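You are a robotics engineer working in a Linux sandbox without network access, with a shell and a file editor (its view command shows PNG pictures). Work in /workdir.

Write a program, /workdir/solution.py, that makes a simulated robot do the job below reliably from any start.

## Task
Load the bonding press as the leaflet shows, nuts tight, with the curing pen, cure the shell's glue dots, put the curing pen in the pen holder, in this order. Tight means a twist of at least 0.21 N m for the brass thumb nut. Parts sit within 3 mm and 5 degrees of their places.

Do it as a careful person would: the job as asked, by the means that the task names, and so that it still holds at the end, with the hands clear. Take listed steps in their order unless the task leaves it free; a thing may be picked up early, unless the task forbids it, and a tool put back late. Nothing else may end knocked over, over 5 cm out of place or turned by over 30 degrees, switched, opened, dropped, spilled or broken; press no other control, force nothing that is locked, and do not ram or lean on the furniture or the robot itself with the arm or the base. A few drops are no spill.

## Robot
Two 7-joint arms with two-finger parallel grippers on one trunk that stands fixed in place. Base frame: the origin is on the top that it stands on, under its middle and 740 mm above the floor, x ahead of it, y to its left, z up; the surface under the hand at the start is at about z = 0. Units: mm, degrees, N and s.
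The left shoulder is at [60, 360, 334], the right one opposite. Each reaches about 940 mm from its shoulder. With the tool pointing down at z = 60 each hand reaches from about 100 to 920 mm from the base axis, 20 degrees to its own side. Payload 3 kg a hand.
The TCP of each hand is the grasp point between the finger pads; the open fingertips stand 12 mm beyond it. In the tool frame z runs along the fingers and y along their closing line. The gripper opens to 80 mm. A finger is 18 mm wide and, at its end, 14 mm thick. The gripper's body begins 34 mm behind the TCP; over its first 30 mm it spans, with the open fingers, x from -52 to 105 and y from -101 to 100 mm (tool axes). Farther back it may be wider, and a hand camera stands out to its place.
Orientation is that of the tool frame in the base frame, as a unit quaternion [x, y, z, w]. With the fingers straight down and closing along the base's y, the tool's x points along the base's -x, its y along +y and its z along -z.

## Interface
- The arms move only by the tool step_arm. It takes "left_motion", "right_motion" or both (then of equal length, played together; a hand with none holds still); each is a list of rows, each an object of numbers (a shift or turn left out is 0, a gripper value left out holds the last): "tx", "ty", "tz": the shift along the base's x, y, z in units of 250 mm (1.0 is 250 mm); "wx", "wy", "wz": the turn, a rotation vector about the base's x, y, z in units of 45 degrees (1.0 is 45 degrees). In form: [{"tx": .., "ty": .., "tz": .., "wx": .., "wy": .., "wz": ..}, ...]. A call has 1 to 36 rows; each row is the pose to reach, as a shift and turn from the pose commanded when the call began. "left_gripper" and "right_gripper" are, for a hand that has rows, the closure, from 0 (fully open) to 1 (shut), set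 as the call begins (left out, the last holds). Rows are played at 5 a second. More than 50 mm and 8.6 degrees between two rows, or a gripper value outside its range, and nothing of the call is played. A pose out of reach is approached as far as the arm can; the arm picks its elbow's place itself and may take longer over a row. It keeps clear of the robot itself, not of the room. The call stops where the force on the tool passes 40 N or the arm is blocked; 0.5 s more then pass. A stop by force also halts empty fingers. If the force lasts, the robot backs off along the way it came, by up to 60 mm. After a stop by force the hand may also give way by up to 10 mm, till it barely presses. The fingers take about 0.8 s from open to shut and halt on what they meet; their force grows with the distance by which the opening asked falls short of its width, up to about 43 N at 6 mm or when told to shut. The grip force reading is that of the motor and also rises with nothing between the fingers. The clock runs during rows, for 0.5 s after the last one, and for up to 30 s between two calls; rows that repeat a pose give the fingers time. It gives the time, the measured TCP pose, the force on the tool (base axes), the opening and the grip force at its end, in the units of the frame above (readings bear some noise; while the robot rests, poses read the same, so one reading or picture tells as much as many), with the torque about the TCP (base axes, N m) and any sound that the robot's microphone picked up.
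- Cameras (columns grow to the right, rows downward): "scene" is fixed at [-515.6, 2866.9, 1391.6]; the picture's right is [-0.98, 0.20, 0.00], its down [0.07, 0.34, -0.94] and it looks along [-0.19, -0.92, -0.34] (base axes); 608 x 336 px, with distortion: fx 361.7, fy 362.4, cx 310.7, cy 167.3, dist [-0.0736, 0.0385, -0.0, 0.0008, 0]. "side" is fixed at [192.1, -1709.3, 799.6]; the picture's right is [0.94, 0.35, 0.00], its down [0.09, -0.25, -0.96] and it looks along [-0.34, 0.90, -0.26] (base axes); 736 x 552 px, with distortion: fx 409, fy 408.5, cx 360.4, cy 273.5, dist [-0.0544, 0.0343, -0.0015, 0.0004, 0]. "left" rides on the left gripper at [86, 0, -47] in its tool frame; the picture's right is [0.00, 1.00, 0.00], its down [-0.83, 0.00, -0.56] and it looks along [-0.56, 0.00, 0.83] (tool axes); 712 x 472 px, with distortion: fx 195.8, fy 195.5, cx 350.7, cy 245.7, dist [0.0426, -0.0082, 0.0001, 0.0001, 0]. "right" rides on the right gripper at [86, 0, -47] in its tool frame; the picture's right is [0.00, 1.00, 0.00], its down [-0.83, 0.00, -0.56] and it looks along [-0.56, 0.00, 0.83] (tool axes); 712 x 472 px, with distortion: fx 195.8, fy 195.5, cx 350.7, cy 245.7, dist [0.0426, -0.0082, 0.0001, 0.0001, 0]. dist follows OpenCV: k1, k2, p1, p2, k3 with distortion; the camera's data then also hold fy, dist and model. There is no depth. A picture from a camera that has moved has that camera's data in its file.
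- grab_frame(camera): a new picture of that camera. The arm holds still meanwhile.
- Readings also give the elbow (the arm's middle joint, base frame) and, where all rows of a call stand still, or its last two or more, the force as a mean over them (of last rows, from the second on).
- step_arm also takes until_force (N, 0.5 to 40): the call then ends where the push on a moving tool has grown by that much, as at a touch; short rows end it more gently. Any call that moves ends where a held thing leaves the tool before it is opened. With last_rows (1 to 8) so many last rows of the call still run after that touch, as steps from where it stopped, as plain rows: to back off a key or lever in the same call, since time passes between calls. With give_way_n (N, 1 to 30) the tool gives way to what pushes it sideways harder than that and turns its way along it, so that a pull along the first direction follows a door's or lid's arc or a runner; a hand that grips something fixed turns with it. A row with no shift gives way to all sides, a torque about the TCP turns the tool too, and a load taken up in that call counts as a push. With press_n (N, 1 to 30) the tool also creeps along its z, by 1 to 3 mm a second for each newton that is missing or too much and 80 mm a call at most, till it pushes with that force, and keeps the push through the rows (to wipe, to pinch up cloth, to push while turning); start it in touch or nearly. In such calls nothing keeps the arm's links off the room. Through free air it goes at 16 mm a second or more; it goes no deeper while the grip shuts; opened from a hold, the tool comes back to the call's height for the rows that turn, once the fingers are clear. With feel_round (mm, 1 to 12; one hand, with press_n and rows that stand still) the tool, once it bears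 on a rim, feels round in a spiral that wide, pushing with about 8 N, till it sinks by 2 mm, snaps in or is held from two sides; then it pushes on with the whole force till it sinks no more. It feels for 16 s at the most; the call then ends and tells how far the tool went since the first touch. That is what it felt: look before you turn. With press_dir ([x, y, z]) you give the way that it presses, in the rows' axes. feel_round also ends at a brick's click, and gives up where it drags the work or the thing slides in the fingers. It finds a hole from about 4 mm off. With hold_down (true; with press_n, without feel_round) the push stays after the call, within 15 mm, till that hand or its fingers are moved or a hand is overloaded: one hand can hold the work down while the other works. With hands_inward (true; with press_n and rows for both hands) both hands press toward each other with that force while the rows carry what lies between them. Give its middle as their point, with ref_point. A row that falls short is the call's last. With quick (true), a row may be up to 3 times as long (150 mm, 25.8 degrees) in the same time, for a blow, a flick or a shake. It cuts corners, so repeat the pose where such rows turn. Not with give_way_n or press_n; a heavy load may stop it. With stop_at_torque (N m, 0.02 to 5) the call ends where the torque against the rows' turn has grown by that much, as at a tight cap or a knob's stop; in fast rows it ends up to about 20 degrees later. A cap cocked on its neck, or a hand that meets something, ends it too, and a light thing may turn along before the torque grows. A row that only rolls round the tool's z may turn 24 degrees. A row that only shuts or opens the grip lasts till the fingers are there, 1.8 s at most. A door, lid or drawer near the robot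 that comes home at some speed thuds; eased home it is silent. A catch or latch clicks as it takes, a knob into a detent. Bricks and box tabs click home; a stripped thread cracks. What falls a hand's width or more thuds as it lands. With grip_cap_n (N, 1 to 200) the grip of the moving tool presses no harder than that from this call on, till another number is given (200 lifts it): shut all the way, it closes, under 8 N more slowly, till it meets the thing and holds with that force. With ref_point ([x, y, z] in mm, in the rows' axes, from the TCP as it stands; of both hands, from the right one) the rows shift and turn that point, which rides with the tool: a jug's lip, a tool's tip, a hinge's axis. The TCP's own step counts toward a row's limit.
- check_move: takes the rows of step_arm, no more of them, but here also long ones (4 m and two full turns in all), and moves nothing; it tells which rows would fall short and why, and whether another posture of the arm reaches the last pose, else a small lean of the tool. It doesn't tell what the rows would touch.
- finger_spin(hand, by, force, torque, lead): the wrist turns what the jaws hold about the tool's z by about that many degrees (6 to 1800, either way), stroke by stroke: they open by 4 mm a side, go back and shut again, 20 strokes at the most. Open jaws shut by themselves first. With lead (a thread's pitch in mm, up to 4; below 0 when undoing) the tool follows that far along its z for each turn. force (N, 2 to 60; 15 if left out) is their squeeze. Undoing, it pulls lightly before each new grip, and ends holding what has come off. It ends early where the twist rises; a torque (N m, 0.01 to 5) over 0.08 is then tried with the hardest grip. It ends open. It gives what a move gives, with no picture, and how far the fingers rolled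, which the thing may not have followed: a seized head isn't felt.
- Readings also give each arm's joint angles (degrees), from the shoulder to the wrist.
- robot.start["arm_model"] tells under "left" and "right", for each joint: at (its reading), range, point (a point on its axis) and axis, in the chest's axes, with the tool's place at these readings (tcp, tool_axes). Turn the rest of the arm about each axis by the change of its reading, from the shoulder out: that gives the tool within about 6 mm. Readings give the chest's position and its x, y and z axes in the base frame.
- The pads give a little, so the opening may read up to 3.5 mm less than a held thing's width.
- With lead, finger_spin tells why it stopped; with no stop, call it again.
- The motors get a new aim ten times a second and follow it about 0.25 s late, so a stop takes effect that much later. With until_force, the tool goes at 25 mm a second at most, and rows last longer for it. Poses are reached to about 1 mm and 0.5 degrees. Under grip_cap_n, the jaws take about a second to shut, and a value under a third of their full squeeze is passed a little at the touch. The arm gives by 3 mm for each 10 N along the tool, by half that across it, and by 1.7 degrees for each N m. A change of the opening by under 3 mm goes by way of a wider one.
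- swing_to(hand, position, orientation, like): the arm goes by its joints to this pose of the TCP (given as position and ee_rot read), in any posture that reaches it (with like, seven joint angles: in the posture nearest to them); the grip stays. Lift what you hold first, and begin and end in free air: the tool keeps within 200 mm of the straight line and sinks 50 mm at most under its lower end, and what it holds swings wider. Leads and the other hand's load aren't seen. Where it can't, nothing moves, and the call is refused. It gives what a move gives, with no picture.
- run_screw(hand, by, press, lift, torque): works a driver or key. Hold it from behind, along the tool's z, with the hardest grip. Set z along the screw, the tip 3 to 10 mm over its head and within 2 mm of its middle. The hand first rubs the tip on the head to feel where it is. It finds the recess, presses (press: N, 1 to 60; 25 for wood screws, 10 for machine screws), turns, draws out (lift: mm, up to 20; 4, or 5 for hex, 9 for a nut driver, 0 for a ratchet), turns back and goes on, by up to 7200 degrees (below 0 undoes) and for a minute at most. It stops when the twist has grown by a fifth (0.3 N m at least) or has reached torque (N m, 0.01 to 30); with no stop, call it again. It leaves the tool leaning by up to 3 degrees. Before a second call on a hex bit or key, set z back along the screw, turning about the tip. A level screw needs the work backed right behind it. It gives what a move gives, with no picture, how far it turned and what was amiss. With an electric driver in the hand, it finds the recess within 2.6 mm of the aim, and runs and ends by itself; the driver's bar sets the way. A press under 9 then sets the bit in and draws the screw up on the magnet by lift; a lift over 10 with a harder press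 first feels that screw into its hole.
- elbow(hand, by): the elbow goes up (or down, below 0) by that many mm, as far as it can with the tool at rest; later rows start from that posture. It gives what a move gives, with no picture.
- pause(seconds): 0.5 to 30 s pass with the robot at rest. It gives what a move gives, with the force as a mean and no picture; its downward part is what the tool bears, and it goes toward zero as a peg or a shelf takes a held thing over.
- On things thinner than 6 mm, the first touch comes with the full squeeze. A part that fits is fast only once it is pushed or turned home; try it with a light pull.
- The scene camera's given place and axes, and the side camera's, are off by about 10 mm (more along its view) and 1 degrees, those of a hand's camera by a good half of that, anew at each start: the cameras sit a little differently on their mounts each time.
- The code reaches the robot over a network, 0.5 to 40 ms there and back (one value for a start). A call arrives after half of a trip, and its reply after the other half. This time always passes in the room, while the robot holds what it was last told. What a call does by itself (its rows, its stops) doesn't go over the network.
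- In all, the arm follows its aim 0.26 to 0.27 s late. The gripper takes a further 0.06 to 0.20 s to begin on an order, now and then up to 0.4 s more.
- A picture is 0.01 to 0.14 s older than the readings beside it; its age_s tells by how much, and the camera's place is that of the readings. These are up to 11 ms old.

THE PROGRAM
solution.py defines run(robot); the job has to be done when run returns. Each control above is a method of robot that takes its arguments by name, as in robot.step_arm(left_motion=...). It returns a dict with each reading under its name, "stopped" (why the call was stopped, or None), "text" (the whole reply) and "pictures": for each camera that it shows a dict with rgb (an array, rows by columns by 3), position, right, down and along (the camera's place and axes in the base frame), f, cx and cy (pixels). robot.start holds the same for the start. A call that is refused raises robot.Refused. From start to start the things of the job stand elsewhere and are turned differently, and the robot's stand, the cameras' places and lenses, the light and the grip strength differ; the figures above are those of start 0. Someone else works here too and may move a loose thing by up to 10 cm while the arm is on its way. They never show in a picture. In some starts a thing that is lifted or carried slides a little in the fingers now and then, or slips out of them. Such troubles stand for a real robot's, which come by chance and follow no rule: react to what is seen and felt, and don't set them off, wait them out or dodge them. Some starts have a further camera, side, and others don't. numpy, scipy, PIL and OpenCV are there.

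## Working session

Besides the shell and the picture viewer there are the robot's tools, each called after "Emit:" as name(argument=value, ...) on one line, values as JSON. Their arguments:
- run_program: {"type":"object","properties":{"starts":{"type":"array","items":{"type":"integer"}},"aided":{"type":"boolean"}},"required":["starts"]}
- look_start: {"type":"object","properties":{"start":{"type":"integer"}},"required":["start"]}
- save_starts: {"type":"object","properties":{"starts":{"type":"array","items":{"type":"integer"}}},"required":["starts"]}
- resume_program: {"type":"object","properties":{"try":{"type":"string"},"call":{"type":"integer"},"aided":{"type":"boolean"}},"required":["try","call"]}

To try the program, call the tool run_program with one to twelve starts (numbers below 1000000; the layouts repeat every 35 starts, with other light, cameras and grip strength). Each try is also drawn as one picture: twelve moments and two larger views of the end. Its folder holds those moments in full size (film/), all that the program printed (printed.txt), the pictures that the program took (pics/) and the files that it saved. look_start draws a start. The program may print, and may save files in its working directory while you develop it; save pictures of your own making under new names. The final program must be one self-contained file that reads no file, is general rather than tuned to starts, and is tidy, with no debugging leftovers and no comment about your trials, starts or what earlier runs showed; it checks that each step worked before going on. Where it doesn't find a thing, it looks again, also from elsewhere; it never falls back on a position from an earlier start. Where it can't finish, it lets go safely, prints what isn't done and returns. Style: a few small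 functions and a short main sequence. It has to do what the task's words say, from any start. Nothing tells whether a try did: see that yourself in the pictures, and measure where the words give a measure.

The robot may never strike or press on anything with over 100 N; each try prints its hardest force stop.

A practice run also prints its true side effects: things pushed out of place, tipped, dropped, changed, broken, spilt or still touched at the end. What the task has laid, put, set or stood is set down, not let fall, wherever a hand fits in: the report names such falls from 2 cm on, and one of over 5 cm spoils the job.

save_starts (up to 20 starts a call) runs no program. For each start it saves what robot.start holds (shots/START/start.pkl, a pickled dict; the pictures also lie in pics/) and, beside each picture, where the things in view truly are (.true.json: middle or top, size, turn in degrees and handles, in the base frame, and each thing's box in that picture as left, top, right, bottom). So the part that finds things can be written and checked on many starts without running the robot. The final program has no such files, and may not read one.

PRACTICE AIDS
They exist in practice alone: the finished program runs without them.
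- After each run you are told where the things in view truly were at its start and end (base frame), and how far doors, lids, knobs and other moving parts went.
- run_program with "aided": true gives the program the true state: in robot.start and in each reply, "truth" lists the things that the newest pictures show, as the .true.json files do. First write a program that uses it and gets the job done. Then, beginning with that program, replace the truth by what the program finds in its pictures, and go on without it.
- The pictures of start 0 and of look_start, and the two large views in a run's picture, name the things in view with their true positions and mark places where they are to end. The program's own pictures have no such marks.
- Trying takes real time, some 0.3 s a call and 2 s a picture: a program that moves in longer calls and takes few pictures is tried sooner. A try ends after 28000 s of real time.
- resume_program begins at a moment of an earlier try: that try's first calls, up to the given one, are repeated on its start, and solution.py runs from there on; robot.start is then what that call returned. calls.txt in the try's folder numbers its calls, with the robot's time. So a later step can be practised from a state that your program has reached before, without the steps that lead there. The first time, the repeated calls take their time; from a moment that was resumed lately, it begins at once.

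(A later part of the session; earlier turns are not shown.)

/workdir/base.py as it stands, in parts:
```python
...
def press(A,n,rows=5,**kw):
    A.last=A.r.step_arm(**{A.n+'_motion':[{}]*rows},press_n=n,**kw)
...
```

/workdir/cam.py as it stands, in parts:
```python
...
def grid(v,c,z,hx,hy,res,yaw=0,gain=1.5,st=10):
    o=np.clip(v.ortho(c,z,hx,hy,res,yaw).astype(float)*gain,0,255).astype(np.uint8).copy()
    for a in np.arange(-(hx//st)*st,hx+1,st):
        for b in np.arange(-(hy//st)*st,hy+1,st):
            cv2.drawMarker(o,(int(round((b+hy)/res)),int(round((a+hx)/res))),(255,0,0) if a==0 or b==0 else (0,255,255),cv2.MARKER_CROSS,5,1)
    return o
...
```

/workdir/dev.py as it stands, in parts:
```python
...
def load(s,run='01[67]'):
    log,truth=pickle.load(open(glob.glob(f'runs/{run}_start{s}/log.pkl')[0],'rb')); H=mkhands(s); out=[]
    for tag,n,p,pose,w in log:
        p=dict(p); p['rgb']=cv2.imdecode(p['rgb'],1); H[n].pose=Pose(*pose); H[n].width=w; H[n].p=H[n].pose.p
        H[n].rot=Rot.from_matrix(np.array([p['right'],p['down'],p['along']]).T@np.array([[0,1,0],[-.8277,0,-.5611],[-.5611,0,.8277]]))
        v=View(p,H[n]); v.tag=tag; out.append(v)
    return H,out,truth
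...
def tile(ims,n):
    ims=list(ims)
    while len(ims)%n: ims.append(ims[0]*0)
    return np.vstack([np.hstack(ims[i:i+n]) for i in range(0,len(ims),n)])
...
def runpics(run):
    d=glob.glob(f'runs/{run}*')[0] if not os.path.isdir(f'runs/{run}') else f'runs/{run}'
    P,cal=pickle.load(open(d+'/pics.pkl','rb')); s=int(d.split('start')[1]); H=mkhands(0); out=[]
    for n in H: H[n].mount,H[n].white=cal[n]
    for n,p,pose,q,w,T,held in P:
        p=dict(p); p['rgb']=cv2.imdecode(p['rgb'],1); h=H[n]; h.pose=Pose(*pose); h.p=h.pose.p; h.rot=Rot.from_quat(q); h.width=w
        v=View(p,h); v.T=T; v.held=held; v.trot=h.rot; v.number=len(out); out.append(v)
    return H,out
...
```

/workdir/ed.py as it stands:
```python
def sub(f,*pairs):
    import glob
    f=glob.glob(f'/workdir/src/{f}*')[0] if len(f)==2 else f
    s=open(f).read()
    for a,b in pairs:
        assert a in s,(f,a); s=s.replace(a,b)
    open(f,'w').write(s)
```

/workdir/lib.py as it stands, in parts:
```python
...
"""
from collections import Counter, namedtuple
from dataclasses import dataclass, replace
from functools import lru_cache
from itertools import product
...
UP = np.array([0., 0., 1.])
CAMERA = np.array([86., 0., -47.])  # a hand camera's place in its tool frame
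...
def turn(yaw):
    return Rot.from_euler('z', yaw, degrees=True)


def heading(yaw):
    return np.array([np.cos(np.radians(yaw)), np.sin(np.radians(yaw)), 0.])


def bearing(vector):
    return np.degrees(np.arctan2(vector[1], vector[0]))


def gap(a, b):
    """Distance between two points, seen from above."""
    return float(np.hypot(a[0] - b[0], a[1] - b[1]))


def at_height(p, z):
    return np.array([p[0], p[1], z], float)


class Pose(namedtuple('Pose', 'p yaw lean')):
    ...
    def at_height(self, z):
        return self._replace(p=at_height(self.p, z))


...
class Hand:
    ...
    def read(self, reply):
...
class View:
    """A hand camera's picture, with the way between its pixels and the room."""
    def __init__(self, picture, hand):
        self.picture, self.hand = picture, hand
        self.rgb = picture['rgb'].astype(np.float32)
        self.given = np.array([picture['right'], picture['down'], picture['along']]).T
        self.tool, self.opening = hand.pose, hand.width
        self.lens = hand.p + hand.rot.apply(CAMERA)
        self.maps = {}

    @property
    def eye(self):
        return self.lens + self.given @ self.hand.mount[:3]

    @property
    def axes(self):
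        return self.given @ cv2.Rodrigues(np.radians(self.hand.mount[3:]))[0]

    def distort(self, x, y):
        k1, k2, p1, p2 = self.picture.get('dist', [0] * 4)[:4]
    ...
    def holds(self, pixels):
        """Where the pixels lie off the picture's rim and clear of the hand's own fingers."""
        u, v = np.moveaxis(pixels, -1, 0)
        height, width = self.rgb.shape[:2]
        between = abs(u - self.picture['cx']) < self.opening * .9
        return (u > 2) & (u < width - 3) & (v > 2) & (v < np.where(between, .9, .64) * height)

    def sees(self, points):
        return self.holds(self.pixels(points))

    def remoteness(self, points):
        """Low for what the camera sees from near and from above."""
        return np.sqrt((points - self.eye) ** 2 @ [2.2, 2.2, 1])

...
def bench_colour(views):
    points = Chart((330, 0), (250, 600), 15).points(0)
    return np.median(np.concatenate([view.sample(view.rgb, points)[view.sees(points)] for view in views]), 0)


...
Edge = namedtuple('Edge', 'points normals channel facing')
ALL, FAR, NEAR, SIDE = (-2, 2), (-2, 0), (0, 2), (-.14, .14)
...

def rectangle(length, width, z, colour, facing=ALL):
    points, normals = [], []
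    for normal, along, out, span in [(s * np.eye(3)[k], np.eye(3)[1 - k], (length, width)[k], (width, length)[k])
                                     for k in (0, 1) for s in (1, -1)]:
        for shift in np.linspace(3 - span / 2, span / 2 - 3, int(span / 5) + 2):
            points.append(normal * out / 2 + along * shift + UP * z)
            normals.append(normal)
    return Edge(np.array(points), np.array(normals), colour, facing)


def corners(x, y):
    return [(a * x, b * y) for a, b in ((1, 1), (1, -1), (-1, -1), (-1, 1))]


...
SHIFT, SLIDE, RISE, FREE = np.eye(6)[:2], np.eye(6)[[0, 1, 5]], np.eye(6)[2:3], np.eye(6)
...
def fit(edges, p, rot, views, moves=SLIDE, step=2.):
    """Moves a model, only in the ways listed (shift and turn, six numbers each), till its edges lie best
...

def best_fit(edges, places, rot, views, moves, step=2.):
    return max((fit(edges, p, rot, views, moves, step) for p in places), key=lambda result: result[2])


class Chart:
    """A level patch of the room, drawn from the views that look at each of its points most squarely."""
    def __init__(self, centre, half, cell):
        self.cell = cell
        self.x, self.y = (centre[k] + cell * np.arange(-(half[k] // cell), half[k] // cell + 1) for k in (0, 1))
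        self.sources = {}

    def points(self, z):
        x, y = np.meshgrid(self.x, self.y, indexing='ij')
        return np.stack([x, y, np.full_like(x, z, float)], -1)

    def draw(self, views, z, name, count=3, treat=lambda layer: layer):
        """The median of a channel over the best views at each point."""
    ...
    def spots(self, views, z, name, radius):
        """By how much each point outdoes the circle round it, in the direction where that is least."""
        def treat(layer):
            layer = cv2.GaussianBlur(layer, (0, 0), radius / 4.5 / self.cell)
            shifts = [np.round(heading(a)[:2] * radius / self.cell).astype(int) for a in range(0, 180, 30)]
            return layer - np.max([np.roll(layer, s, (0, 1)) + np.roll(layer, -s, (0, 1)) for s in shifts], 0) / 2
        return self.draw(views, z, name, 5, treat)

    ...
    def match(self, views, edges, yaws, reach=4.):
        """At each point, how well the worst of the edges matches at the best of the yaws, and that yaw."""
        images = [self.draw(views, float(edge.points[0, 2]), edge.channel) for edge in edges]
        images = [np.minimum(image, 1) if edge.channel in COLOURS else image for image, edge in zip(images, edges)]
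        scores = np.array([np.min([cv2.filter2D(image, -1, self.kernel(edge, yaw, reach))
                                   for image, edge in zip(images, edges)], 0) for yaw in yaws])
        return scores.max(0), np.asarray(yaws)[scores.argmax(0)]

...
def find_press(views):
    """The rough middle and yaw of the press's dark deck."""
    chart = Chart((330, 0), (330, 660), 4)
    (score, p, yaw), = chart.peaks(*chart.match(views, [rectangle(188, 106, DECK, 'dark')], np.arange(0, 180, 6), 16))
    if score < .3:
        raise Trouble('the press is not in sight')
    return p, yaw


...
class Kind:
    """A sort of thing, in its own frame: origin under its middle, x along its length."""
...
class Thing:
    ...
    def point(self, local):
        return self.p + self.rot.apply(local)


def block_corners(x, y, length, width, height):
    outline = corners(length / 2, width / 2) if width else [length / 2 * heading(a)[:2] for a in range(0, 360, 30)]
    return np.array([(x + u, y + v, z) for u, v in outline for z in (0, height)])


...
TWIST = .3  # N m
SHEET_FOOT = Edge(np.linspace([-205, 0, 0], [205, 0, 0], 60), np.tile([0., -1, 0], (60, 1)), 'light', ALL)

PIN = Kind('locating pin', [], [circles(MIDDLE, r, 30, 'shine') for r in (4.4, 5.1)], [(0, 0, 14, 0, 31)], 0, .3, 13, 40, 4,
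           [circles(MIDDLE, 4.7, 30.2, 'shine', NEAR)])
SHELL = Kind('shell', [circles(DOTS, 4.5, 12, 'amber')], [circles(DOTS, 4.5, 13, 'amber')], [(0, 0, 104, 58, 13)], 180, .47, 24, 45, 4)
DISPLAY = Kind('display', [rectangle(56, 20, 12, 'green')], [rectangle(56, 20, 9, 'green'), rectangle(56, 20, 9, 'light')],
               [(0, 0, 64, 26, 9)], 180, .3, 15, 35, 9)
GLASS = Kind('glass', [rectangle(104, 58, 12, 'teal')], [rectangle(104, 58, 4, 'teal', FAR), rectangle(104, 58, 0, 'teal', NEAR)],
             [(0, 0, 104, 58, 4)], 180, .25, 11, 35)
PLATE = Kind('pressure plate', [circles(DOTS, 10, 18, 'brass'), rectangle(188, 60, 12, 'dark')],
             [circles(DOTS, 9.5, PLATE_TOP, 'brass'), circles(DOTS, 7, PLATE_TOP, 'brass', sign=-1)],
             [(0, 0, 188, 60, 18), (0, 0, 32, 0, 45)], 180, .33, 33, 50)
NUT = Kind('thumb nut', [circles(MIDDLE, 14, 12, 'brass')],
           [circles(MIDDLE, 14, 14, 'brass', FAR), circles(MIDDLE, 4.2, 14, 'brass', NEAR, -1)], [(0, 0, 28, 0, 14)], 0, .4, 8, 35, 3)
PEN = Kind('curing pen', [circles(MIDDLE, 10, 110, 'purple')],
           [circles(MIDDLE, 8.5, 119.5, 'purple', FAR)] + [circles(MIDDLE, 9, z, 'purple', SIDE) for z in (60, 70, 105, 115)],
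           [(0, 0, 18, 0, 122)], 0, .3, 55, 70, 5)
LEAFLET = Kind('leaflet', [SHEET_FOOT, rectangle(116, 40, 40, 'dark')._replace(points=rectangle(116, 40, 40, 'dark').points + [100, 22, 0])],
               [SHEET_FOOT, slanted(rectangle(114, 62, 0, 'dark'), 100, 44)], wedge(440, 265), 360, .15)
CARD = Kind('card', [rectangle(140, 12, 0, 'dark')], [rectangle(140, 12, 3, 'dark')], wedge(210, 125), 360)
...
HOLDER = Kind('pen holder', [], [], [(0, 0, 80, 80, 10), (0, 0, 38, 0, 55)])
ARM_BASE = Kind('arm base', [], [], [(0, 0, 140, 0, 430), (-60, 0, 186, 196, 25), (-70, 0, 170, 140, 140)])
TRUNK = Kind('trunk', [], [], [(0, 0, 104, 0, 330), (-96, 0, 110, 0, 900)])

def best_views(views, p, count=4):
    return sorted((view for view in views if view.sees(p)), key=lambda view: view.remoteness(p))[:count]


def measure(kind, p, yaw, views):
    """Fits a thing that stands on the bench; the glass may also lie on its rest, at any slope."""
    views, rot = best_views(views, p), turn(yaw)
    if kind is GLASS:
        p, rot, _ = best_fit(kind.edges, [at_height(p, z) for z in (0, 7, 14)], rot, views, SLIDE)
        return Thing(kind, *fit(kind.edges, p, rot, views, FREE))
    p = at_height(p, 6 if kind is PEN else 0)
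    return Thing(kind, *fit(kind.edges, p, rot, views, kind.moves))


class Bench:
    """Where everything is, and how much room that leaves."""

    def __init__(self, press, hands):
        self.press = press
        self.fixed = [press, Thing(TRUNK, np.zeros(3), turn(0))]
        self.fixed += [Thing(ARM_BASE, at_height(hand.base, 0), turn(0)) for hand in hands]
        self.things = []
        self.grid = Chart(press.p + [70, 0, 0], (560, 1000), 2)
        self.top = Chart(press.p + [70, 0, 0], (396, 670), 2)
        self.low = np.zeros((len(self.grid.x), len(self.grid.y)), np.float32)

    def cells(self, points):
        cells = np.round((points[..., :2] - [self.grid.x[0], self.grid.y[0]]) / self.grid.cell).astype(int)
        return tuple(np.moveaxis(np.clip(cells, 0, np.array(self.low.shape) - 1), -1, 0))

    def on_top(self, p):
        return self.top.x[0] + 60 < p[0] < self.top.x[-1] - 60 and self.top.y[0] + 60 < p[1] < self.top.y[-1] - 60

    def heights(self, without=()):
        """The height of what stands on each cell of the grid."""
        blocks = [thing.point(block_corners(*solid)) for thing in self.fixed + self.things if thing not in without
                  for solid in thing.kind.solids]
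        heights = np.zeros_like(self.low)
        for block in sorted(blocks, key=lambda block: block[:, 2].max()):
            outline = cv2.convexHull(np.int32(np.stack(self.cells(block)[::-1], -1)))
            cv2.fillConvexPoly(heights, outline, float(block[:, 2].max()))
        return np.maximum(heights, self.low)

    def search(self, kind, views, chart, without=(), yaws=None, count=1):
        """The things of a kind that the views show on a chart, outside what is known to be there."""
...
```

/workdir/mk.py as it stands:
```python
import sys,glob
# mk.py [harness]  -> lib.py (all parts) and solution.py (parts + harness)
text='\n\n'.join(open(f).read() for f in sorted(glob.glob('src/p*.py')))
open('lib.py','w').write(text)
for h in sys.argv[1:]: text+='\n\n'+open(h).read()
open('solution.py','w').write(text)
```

View /workdir/v/a.png

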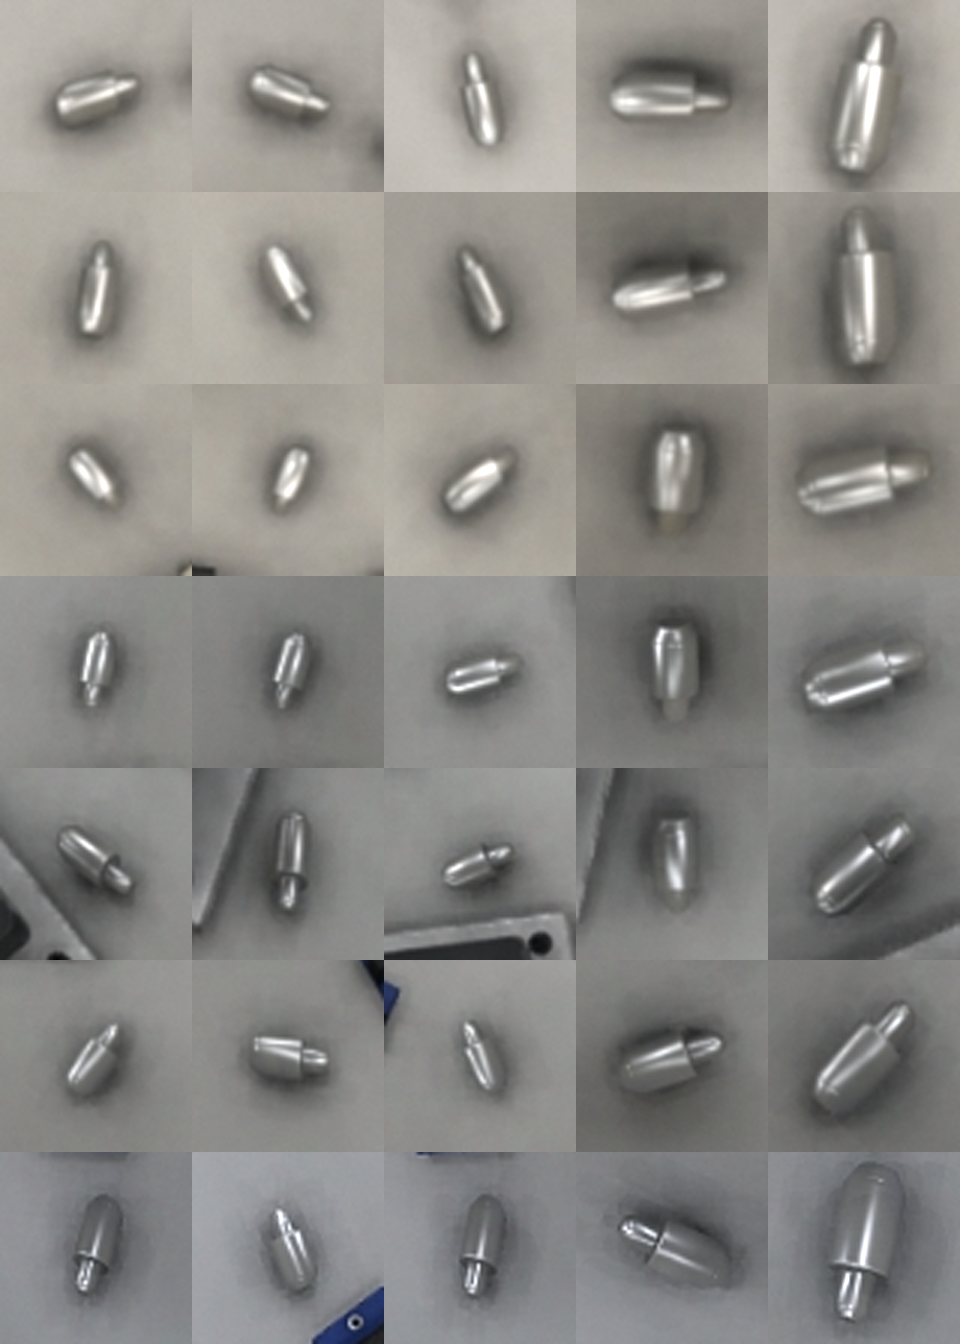

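View /workdir/v/b.png

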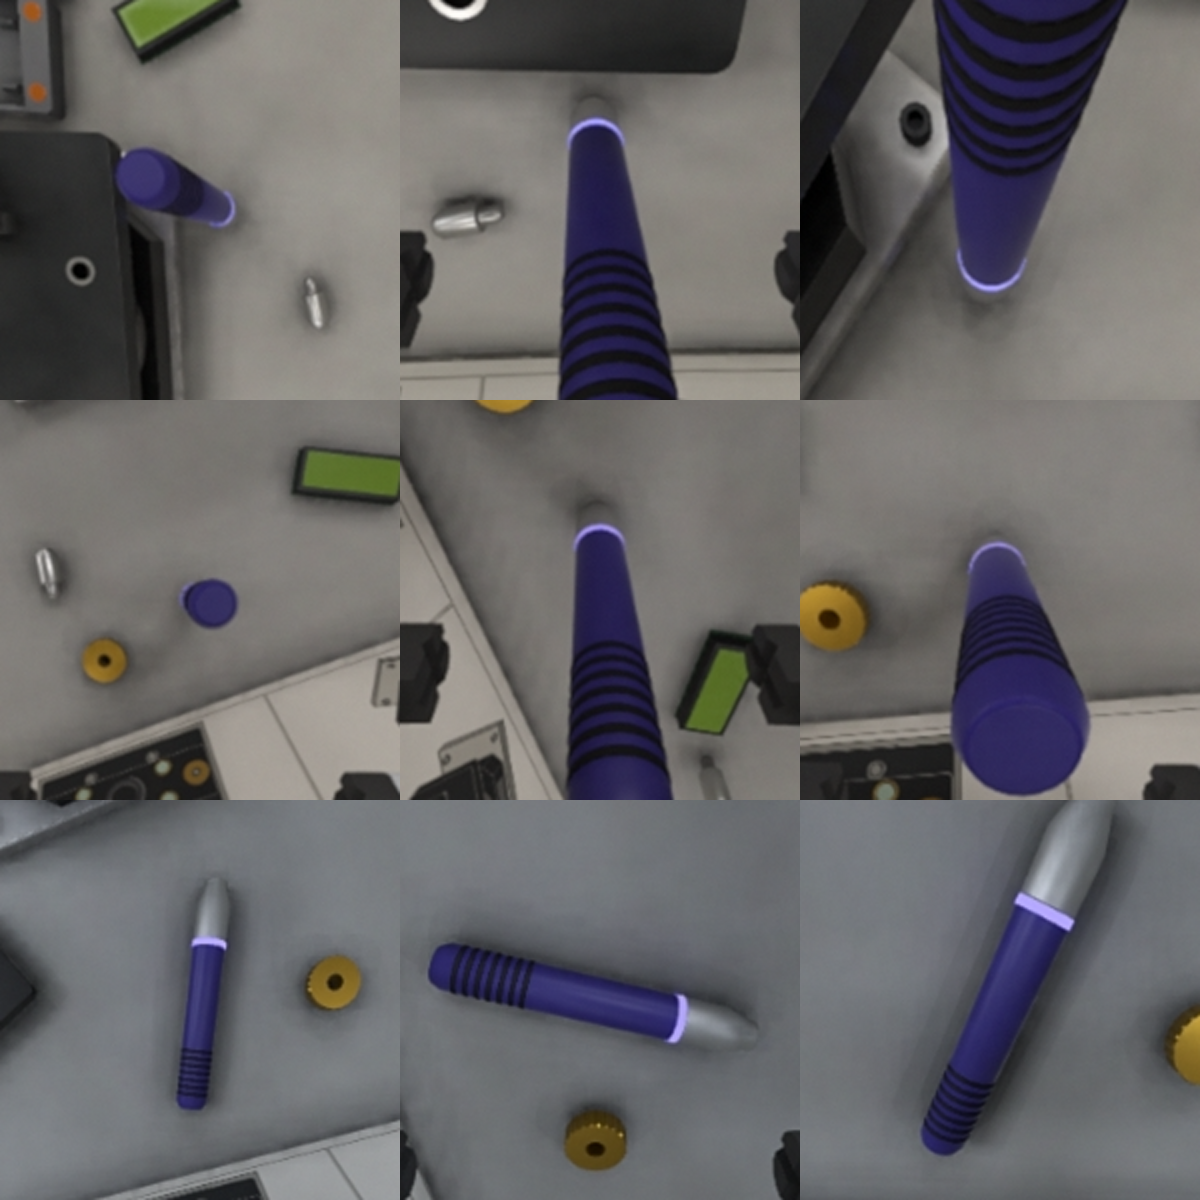

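```bash
cd /workdir && ./lg 023_start17 "press" 170 | head -48
```

```text
   83  ->  <press [274.9 -49.9   0. ] y90.0>
<leaflet [548.4 -27.5   0. ] y-95.5 s0.56 m0.37>
<card [ 535.6 -384.8    0. ] y-90.1 s0.73 m1.12>
<holder [ 389.8 -420.1    6. ] y0.0>
<pen [ 389.8 -420.1    6. ] s0.76 m0.61>
<plate [ 409.9 -246.     0. ] y109.4 s0.47 m0.57>
<shell [353.8 315.5   0. ] y149.3 s0.82 m0.82>
<display [178.1 106.1   0. ] y140.7 s0.68 m0.79>
<nut [ 472.7 -387.3    0. ] s0.77 m0.77>
<nut [461.6   5.    0. ] s0.82 m0.68>
<glass [355.7 132.9   0.8] y97.7 t1.1 s0.40 m0.52>
<pin [385.4 -60.8   0. ] s0.84 m0.69>
<pin [539.1 298.2   0. ] s0.75 m0.63>
<pin [156.8 -29.    0. ] s0.52 m0.30>[array([-0.4,  4. ,  5.2, -0.1, -0.6,  0.1]), array([ 1.8, -1.2, 11. , -0.3,  0. , -0.2])](np.float64(0.07087279531742752), np.float6
   83 choose <pin [385.4 -60.8   0. ] s0.84 m0.69> [<pin [410.  -64.9   0. ]> <pin [470.   95.1   0. ]> <pin [ 280.  -224.9    0. ]> <pin [ 460.  -114.9    0. ]>] [  ]
   83  -> [l w30 (385.4,-60.8,24.0 y-15 l20)->(280.0,-224.9,24.0 y-120 l20)] 
  114   ->  <pin [385.2 -60.1   0. ] s0.84 m0.69>TRUE[385.0, -60.0, 16.0] y-152.0 t0 z[0.0, 31.0]
  126  ->  width 13.1
  130 STOP l (225.2,-197.4,233.5 y-111 l20) F [1.5, -0.3, 0.4]  left hand out of reach, approached as far as the arm can: row 18 (row 18: the arm would meet the other arm
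  130 trouble the left hand could not get to [ 207. -207.  114.]
  132 choose <pin [539.1 298.2   0. ] s0.75 m0.63> [<pin [410.  -64.9   0. ]> <pin [470.   95.1   0. ]> <pin [ 280.  -224.9    0. ]> <pin [ 460.  -114.9    0. ]>] [  ]
  132  -> [l w30 (539.1,298.2,24.0 y-45 l10)->(470.0,95.1,24.0 y-30 l10)] 
  142   ->  <pin [540.4 298.    0. ] s0.75 m0.63>TRUE[541.0, 298.0, 16.0] y152.0 t0 z[0.0, 31.0]
  154  ->  width 13.3
  174 DROPPED locating pin [470.   95.1   0. ] [459.0, 145.0, 7.0] 164.0 90 [-3.0, 17.0]
  183 choose <pin [156.8 -29.    0. ] s0.52 m0.30> [<pin [410.  -64.9   0. ]> <pin [ 280.  -224.9    0. ]> <pin [ 460.  -114.9    0. ]> <pin [490.   85.1   0. ]>] [  ]
  183  -> [l w30 (156.8,-29.0,24.0 y165 l10)->(280.0,-224.9,24.0 y-120 l10)] 
  189   find_near locating pin [156.8 -29.    0. ]
  202     -> [<pin [156.3 -27.9   0. ] s0.78 m0.45>] 
  202   !! recheck the locating pin is not where it was
  202  !! take the locating pin is not where it was
  202 trouble the locating pin is not where it was
  202 choose <pen [ 389.8 -420.1    6. ] s0.76 m0.61> [<pen [420.  -74.9   0. ]> <pen [ 280.  -234.9    0. ]> <pen [490.   85.1   0. ]> <pen [ 290.  -304.9    0. ]>] []
  210  -> [r w40 (389.8,-420.1,117.0 y30 l0)->(420.0,-74.9,111.0 y90 l0)] 
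  215   ->  <pen [ 388.9 -420.3    6. ] s0.76 m0.61>TRUE[390.0, -420.0, 67.0] y-90.0 t0 z[6.0, 128.0]
  230  ->  width 17.4
  248 DROPPED curing pen [420.  -74.9   0. ] [444.0, -65.0, 9.0] -117.0 90 [-3.0, 21.0]
  256 choose <plate [ 409.9 -246.     0. ] y109.4 s0.47 m0.57> [<plate [ 280.  -274.9    0. ] y0.0> <plate [ 280.  -274.9    0. ] y90.0> <plate [ 280.  -274.9    0. ] y45
  256  -> [r w52 (409.9,-246.0,38.0 y64 l0)->(380.0,-254.9,38.0 y45 l0)] 
  263   ->  <plate [ 410.2 -246.3    0. ] y109.4 s0.47 m0.57>TRUE[410.0, -246.0, 23.0] y-71.0 t0 z[0.0, 45.0]
  278  ->  width 31.4
  287 DROPPED pressure plate [ 380.  -254.9    0. ] [320.0, -253.0, 23.0] -90.0 0 [0.0, 45.0]
  287 choose <shell [353.8 315.5   0. ] y149.3 s0.82 m0.82> [<shell [370.  355.1   0. ] y0.0> <shell [370.  355.1   0. ] y90.0> <shell [370.  355.1   0. ] y45.0> <shell [
  294  -> [l w76 (353.8,315.5,16.0 y-31 l10)->(370.0,355.1,16.0 y0 l10)] 
  299   ->  <shell [353.6 315.5   0. ] y149.3 s0.82 m0.82>TRUE[354.0, 315.0, 7.0] y-31.0 t0 z[0.0, 13.0]
  314  ->  width 57.6
  322 DROPPED shell [370.  355.1   0. ] [416.0, 397.0, 7.0] 0.0 0 [0.0, 13.0]
  322 choose <display [178.1 106.1   0. ] y140.7 s0.68 m0.79> [<display [ 440.  -264.9    0. ] y0.0> <display [ 440.  -264.9    0. ] y90.0> <display [ 440.  -264.9    0. 
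```

```bash
cd /workdir && python - <<'E'
from ed import sub
sub('p1',("from collections import Counter, namedtuple\n","from collections import Counter, namedtuple\nfrom copy import copy\n"),
("""        self.tool, self.opening = hand.pose, hand.width
        self.lens = hand.p + hand.rot.apply(CAMERA)
        self.maps = {}
""","""        self.lens = hand.p + hand.rot.apply(CAMERA)
        self.maps = {}
        height, width = self.rgb.shape[:2]
        self.open = np.zeros((height, width), bool)  # off the picture's rim and clear of the hand's own fingers
        self.open[3:int(.64 * height), 3:-3] = True
        self.open[3:int(.9 * height), abs(np.arange(width) - picture['cx']) < .9 * hand.width] = True

    def without(self, mask):
        view = copy(self)
        view.rgb, view.open, view.maps = np.where(mask[..., None], self.hand.white, self.rgb), self.open & ~mask, {}
        return view
"""),
('''        """Where the pixels lie off the picture's rim and clear of the hand's own fingers."""
        u, v = np.moveaxis(pixels, -1, 0)
        height, width = self.rgb.shape[:2]
        between = abs(u - self.picture['cx']) < self.opening * .9
        return (u > 2) & (u < width - 3) & (v > 2) & (v < np.where(between, .9, .64) * height)
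''','''        u, v = np.moveaxis(pixels, -1, 0).astype(int)
        return self.open[v.clip(0, self.open.shape[0] - 1), u.clip(0, self.open.shape[1] - 1)]
'''))
sub('p2',('''def rectangle(length, width, z, colour, facing=ALL):
    points, normals = [], []
    for normal, along, out, span in [(s * np.eye(3)[k], np.eye(3)[1 - k], (length, width)[k], (width, length)[k])
                                     for k in (0, 1) for s in (1, -1)]:
        for shift in np.linspace(3 - span / 2, span / 2 - 3, int(span / 5) + 2):
            points.append(normal * out / 2 + along * shift + UP * z)
            normals.append(normal)
    return Edge(np.array(points), np.array(normals), colour, facing)


def corners(x, y):
    return [(a * x, b * y) for a, b in ((1, 1), (1, -1), (-1, -1), (-1, 1))]
''','''def line(through, z, colour, facing=ALL, spacing=5.):
    """An edge through some points, with the inside on its right."""
    points, normals = [], []
    for a, b in zip(through, through[1:]):
        count = int(gap(a, b) / spacing) + 1
        points += list(np.linspace(at_height(a, z), at_height(b, z), 2 * count + 1)[1::2])
        normals += [heading(bearing(np.subtract(b, a)) + 90)] * count
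    return Edge(np.array(points), np.array(normals), colour, facing)


def corners(x, y):
    return [(a * x, b * y) for a, b in ((1, 1), (1, -1), (-1, -1), (-1, 1))]


def rectangle(length, width, z, colour, facing=ALL, middle=(0, 0)):
    return line(np.add((corners(length / 2, width / 2) * 2)[:5], middle), z, colour, facing)


def flanks(profile, z, colour):
    """The two sides of something that is as wide to the left of its x axis as to the right."""
    return [line(through, z, colour, ALL, 2.) for through in (profile, [(x, -y) for x, y in profile[::-1]])]
'''),
('''def best_fit(edges, places, rot, views, moves, step=2.):
    return max((fit(edges, p, rot, views, moves, step) for p in places), key=lambda result: result[2])
''','''def best_fit(edges, places, rots, views, moves, step=2.):
    return max((fit(edges, p, rot, views, moves, step) for p, rot in product(places, rots)), key=lambda result: result[2])
'''),
("        self.cell = cell\n","        self.cell, self.level = cell, centre[2]\n"),
("np.full_like(x, z, float)","np.full_like(x, self.level + z, float)"),
("Chart((330, 0), (250","Chart((330, 0, 0), (250"),("Chart((330, 0), (330","Chart((330, 0, 0), (330"))
s=open('src/p3_things.py').read()
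a=s.index("def best_views")
s=s[:a]+'''def measure(kind, p, yaw, views):
    """Fits a thing that stands level; the glass may also lie on its rest, at any slope."""
    views = sorted((view for view in views if view.sees(p + UP * kind.edges[0].points[0, 2])), key=lambda view: view.remoteness(p))[:4]
    if kind is GLASS:
        p, rot, _ = best_fit(kind.edges, [p + UP * z for z in (0, 7, 14)], [turn(yaw)], views, SLIDE)
        return Thing(kind, *fit(kind.edges, p, rot, views, FREE))
    rots = [turn(yaw), turn(yaw + 180)] if kind in UPRIGHT else [turn(yaw)]
    return Thing(kind, *best_fit(kind.edges, [p], rots, views, kind.moves))


class Bench:
    """Where everything is, and how much room that leaves."""

    def __init__(self, press, hands):
        self.press, self.pen_home = press, None
        self.fixed = [press, Thing(TRUNK, np.zeros(3), turn(0))]
        self.fixed += [Thing(ARM_BASE, at_height(hand.base, 0), turn(0)) for hand in hands]
        self.things = []
        self.grid = Chart(press.p + [70, 0, 0], (560, 1000), 2)
        self.top = Chart(press.p + [70, 0, 0], (396, 670), 2)
        self.low = np.zeros((len(self.grid.x), len(self.grid.y)), np.float32)

    def cells(self, points):
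        cells = np.round((points[..., :2] - [self.grid.x[0], self.grid.y[0]]) / self.grid.cell).astype(int)
        return tuple(np.moveaxis(np.clip(cells, 0, np.array(self.low.shape) - 1), -1, 0))

    def on_top(self, p):
        return self.top.x[0] + 60 < p[0] < self.top.x[-1] - 60 and self.top.y[0] + 60 < p[1] < self.top.y[-1] - 60

    def fill(self, heights, points, z):
        cv2.fillConvexPoly(heights, cv2.convexHull(np.int32(np.stack(self.cells(points)[::-1], -1))), float(z))

    def heights(self, without=()):
        """The height of what stands on each cell of the grid."""
        blocks = [thing.point(block_corners(*solid)) for thing in self.fixed + self.things if thing not in without
                  for solid in thing.kind.solids]
        heights = np.zeros_like(self.low)
        for block in sorted(blocks, key=lambda block: block[:, 2].max()):
            self.fill(heights, block, block[:, 2].max())
        return np.maximum(heights, self.low)

    def unknown_part(self, view, heights, level):
        """The view without what is known to stand above a level."""
        height, width = view.open.shape
        rays = view.rays(np.stack(np.meshgrid(np.arange(1.5, width, 4), np.arange(1.5, height, 4)), -1))
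        rays /= -np.minimum(rays[..., 2:], -.05)
        levels = [*np.arange(level + 1.5, 130, 6), *np.arange(130, view.eye[2] - 30, 25)]
        known = np.any([heights[self.cells(view.eye + rays * (view.eye[2] - z))] > z for z in levels], 0)
        return view.without(cv2.dilate(cv2.resize(np.uint8(known), (width, height)), np.ones((5, 5))) > 0)

    def search(self, kind, views, chart, yaws=None, count=1):
        """The things of a kind that the views show on a chart, outside what is known to be there."""
        heights = self.heights()
        floor = heights[self.cells(chart.points(0))] - chart.level
        free = (floor > -1) & (floor < (17 if kind is GLASS else 1))
        if not free.any() or not views:
            return []
        if kind in (PIN, LYING_PIN):  # they have no colour, so that parts of other things could pass for them
            views = [self.unknown_part(view, heights, chart.level) for view in views]
        if kind is PIN:
            foot = cv2.dilate(chart.spots(views, 0., 'dark', 15), np.ones((3, 3)))
            scores = 2 * np.sqrt(chart.spots(views, 31., 'light', 7.5).clip(0, .4) * foot.clip(0, .3))
            yaws = 0 * scores
        else:
            scores, yaws = chart.match(views, kind.marks, np.arange(0, kind.period or 1, 6) if yaws is None else yaws)
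        peaks = chart.peaks(np.where(free, scores, -9), yaws, count + 2)
        things = [replace(measure(kind, p, yaw, views), mark=score) for score, p, yaw in peaks if score > MARK]
        found = []
        for thing in sorted(things, key=lambda thing: -thing.mark * max(thing.score, 0)):
            if all(gap(thing.p, other.p) > 13 for other in found):
                found.append(thing)
        self.log = found
        return [thing for thing in found if thing.score > kind.sure][:count]

    def take_stock(self, views):
        """Finds the furniture first, so that what is printed on it isn't taken for a part."""
        self.fixed += self.search(LEAFLET, views, self.top, yaws=np.arange(-117, -62, 3))
        self.fixed += self.search(CARD, views, self.top, yaws=np.arange(-105, -74, 5))
        pen = self.search(PEN, views, self.top)[0]
        pen = measure(PEN, pen.p + 6 * UP, 0, views)
        self.pen_home = replace(pen, placed=True)
        self.fixed.append(Thing(HOLDER, at_height(pen.p, 0), turn(0)))
        self.things.append(pen)
        blue = cv2.dilate(cv2.morphologyEx(np.uint8(self.top.draw(views, 6., 'blue') > .4), cv2.MORPH_CLOSE, np.ones((11, 11))), np.ones((3, 3)))
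        count, labels = cv2.connectedComponents(blue)
        for label in range(1, count):
            self.fill(self.low, self.top.points(0)[labels == label], 14)
        for kind, count in ((PLATE, 1), (SHELL, 1), (DISPLAY, 1), (NUT, 2), (GLASS, 1), (PIN, 4)):
            self.things += self.search(kind, views, self.top, count=count)
'''
open('src/p3_things.py','w').write(s)
sub('p3',("rectangle(116, 40, 40, 'dark')._replace(points=rectangle(116, 40, 40, 'dark').points + [100, 22, 0])","rectangle(116, 40, 40, 'dark', middle=(100, 22))"),
("SHEET_FOOT = Edge(np.linspace([-205, 0, 0], [205, 0, 0], 60), np.tile([0., -1, 0], (60, 1)), 'light', ALL)","SHEET_FOOT = line([(205, 0), (-205, 0)], 0, 'light', spacing=7)\nMARK = .22"),
("""LEAFLET = Kind(""","""LYING_PIN = Kind('fallen pin', flanks([(-6, 5.5), (13, 5.5)], 7, 'shine'),
                 flanks([(-15.5, 0), (-15.5, 3.6), (-5.5, 3.6), (-5.5, 6.3), (9, 6.3), (15.3, 4.3), (15.3, 0)], 7, 'shine'),
                 [(0, 0, 31, 14, 14)], 360, .4)
LYING_PEN = Kind('fallen pen', flanks([(-35, 9), (55, 9)], 9, 'purple'),
                 flanks([(-37, 0), (-37, 9), (61, 9), (61, 0)], 9, 'purple') + [rectangle(3.5, 20, 15, 'light', middle=(-36, 0))],
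                 [(0, 0, 122, 18, 18)], 360, .3)
UPRIGHT = {LYING_PIN: PIN, LYING_PEN: PEN}
LEAFLET = Kind("""))
sub('dev.py',("v=View(p,H[n]); v.tag=tag;","v=View(p,H[n]); v.tool=H[n].pose; v.tag=tag;"),("v=View(p,h); v.T=T;","v=View(p,h); v.tool=h.pose; v.T=T;"))
E
python mk.py; cat > t_ly.py <<'E'
from dev import *
import lib
lib.MARK=.05
K={k.name:k for k in vars(lib).values() if isinstance(k,Kind)}
for s in (10,14,17):
    H,V=runpics(f'023_start{s}'); fx,low=pickle.load(open(f'runs/023_start{s}/bench.pkl','rb'))
    T=[Thing(K[n],p,Rot.from_quat(q)) for n,p,q in fx]; b=Bench(T[0],list(H.values())); b.fixed=T; b.low=cv2.dilate(low,np.ones((5,5)))
    for name,t,g,vs,cs,known in pickle.load(open(f'runs/023_start{s}/drops.pkl','rb')):
        if name not in (PIN.name,PEN.name): continue
        b.things=[Thing(K[n],p,Rot.from_quat(q)) for n,p,q in known]; c=np.array(t['centre'])
        print(s,name,c,'tilt',t['tilt'],'yaw',t['yaw'])
        for kind in ((PIN,LYING_PIN) if name==PIN.name else (PEN,LYING_PEN)):
            t0=time.time(); b.search(kind,[V[k] for k in vs],Chart(g,(170,170),2))
            print('   ',kind.name,' '.join(f"{'T' if gap(x.p,c)<8 else 'f'}{x.mark:.2f}/{x.score:.2f}" for x in b.log),end=' ')
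            for x in b.log:
                if gap(x.p,c)<8 and kind in UPRIGHT and t['tilt']>45:
                    for vv in (vs,cs,cs[:1],cs[1:]):
                        r=[fit(kind.edges,x.p,turn(x.yaw+a),[V[k] for k in vv]) for a in (0,180)]
                        print(f'| {gap(r[0][0],c):.1f} y{Thing(kind,*r[0]).yaw:.0f} {r[0][2]:.2f}/{r[1][2]:.2f}',end=' ')
            print(f'{time.time()-t0:.1f}s')
E
python t_ly.py
```

```text
10 locating pin [ 294. -135.    7.] tilt 90 yaw 153.0
    locating pin T0.51/0.40 f0.12/0.33 f0.12/0.13 0.5s
    fallen pin f1.17/0.19 f0.52/0.39 f0.77/0.00 1.1s
10 locating pin [467. -34.  16.] tilt 0 yaw 178.0
    locating pin T0.68/0.98 f0.13/0.76 f0.28/0.10 0.5s
    fallen pin f0.54/0.00 f0.54/0.00 f0.53/0.00 0.8s
10 locating pin [418.  65.   7.] tilt 90 yaw -166.0
    locating pin f0.53/0.31 f0.21/0.08 f0.14/0.10 0.5s
    fallen pin T1.49/0.30 f0.87/0.00 f0.70/0.00 | 0.7 y-81 0.30/0.34 | 1.3 y-81 0.31/0.32 | 1.9 y-79 0.44/0.45 | 1.3 y-81 0.34/0.34 1.2s
10 locating pin [ 484. -185.    7.] tilt 90 yaw 75.0
    locating pin f0.69/0.80 T0.43/0.51 f0.22/0.96 0.5s
    fallen pin T2.50/0.46 f0.70/0.16 | 1.2 y164 0.46/0.43 | 1.0 y164 0.44/0.37 | 2.1 y164 0.50/0.44 | 0.6 y166 0.43/0.33 1.6s
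10 curing pen [366. 118.  61.] tilt 0 yaw -46.0
    curing pen T0.74/0.72 0.3s
    fallen pen f0.38/0.10 T0.28/0.09 2.1s
14 locating pin [ 428. -174.    7.] tilt 90 yaw -103.0
    locating pin f0.29/0.22 f0.15/0.14 f0.10/0.00 0.5s
    fallen pin T2.49/0.63 f0.64/0.00 | 0.4 y169 0.63/0.47 | 0.7 y166 0.55/0.38 | 1.6 y165 0.66/0.50 | 0.7 y168 0.44/0.44 1.4s
14 locating pin [302.  74.   7.] tilt 90 yaw -72.0
    locating pin T0.48/0.28 f0.11/0.08 f0.09/0.02 0.5s
    fallen pin T1.23/0.52 f0.47/0.00 f0.45/0.00 | 1.3 y-159 0.52/0.43 | 0.2 y-166 0.29/0.36 | 1.4 y-167 0.31/0.30 | 1.4 y-157 0.40/0.29 1.3s
14 locating pin [460.  79.  16.] tilt 0 yaw 25.0
    locating pin T0.67/1.00 f0.10/0.57 f0.15/0.09 0.4s
    fallen pin f0.62/0.19 f0.78/0.00 f0.54/0.00 0.9s
14 locating pin [516. 271.   7.] tilt 90 yaw -129.0
    locating pin T0.49/0.43 f0.07/0.16 f0.06/0.06 0.4s
    fallen pin T1.87/0.61 f0.42/0.00 | 0.4 y-40 0.61/0.46 | 1.2 y-40 0.49/0.37 | 2.0 y-37 0.65/0.49 | 0.6 y-42 0.57/0.39 1.3s
14 curing pen [476. -96.  61.] tilt 0 yaw -33.0
    curing pen T0.82/0.75 0.2s
    fallen pen f0.26/0.12 f0.26/0.11 1.7s
17 locating pin [459. 145.   7.] tilt 90 yaw 164.0
    locating pin f0.56/0.36 f0.13/0.15 f0.07/0.25 0.5s
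    fallen pin f0.91/0.00 f0.74/0.00 f0.71/0.00 0.8s
17 curing pen [444. -65.   9.] tilt 90 yaw -117.0
    curing pen f0.36/0.14 f0.23/0.13 f0.07/0.02 0.3s
    fallen pen T0.70/0.52 | 5.9 y-27 0.52/0.51 | 5.8 y-27 0.40/0.40 | 1.8 y-27 0.39/0.30 | 6.2 y-27 0.47/0.45 2.4s
```

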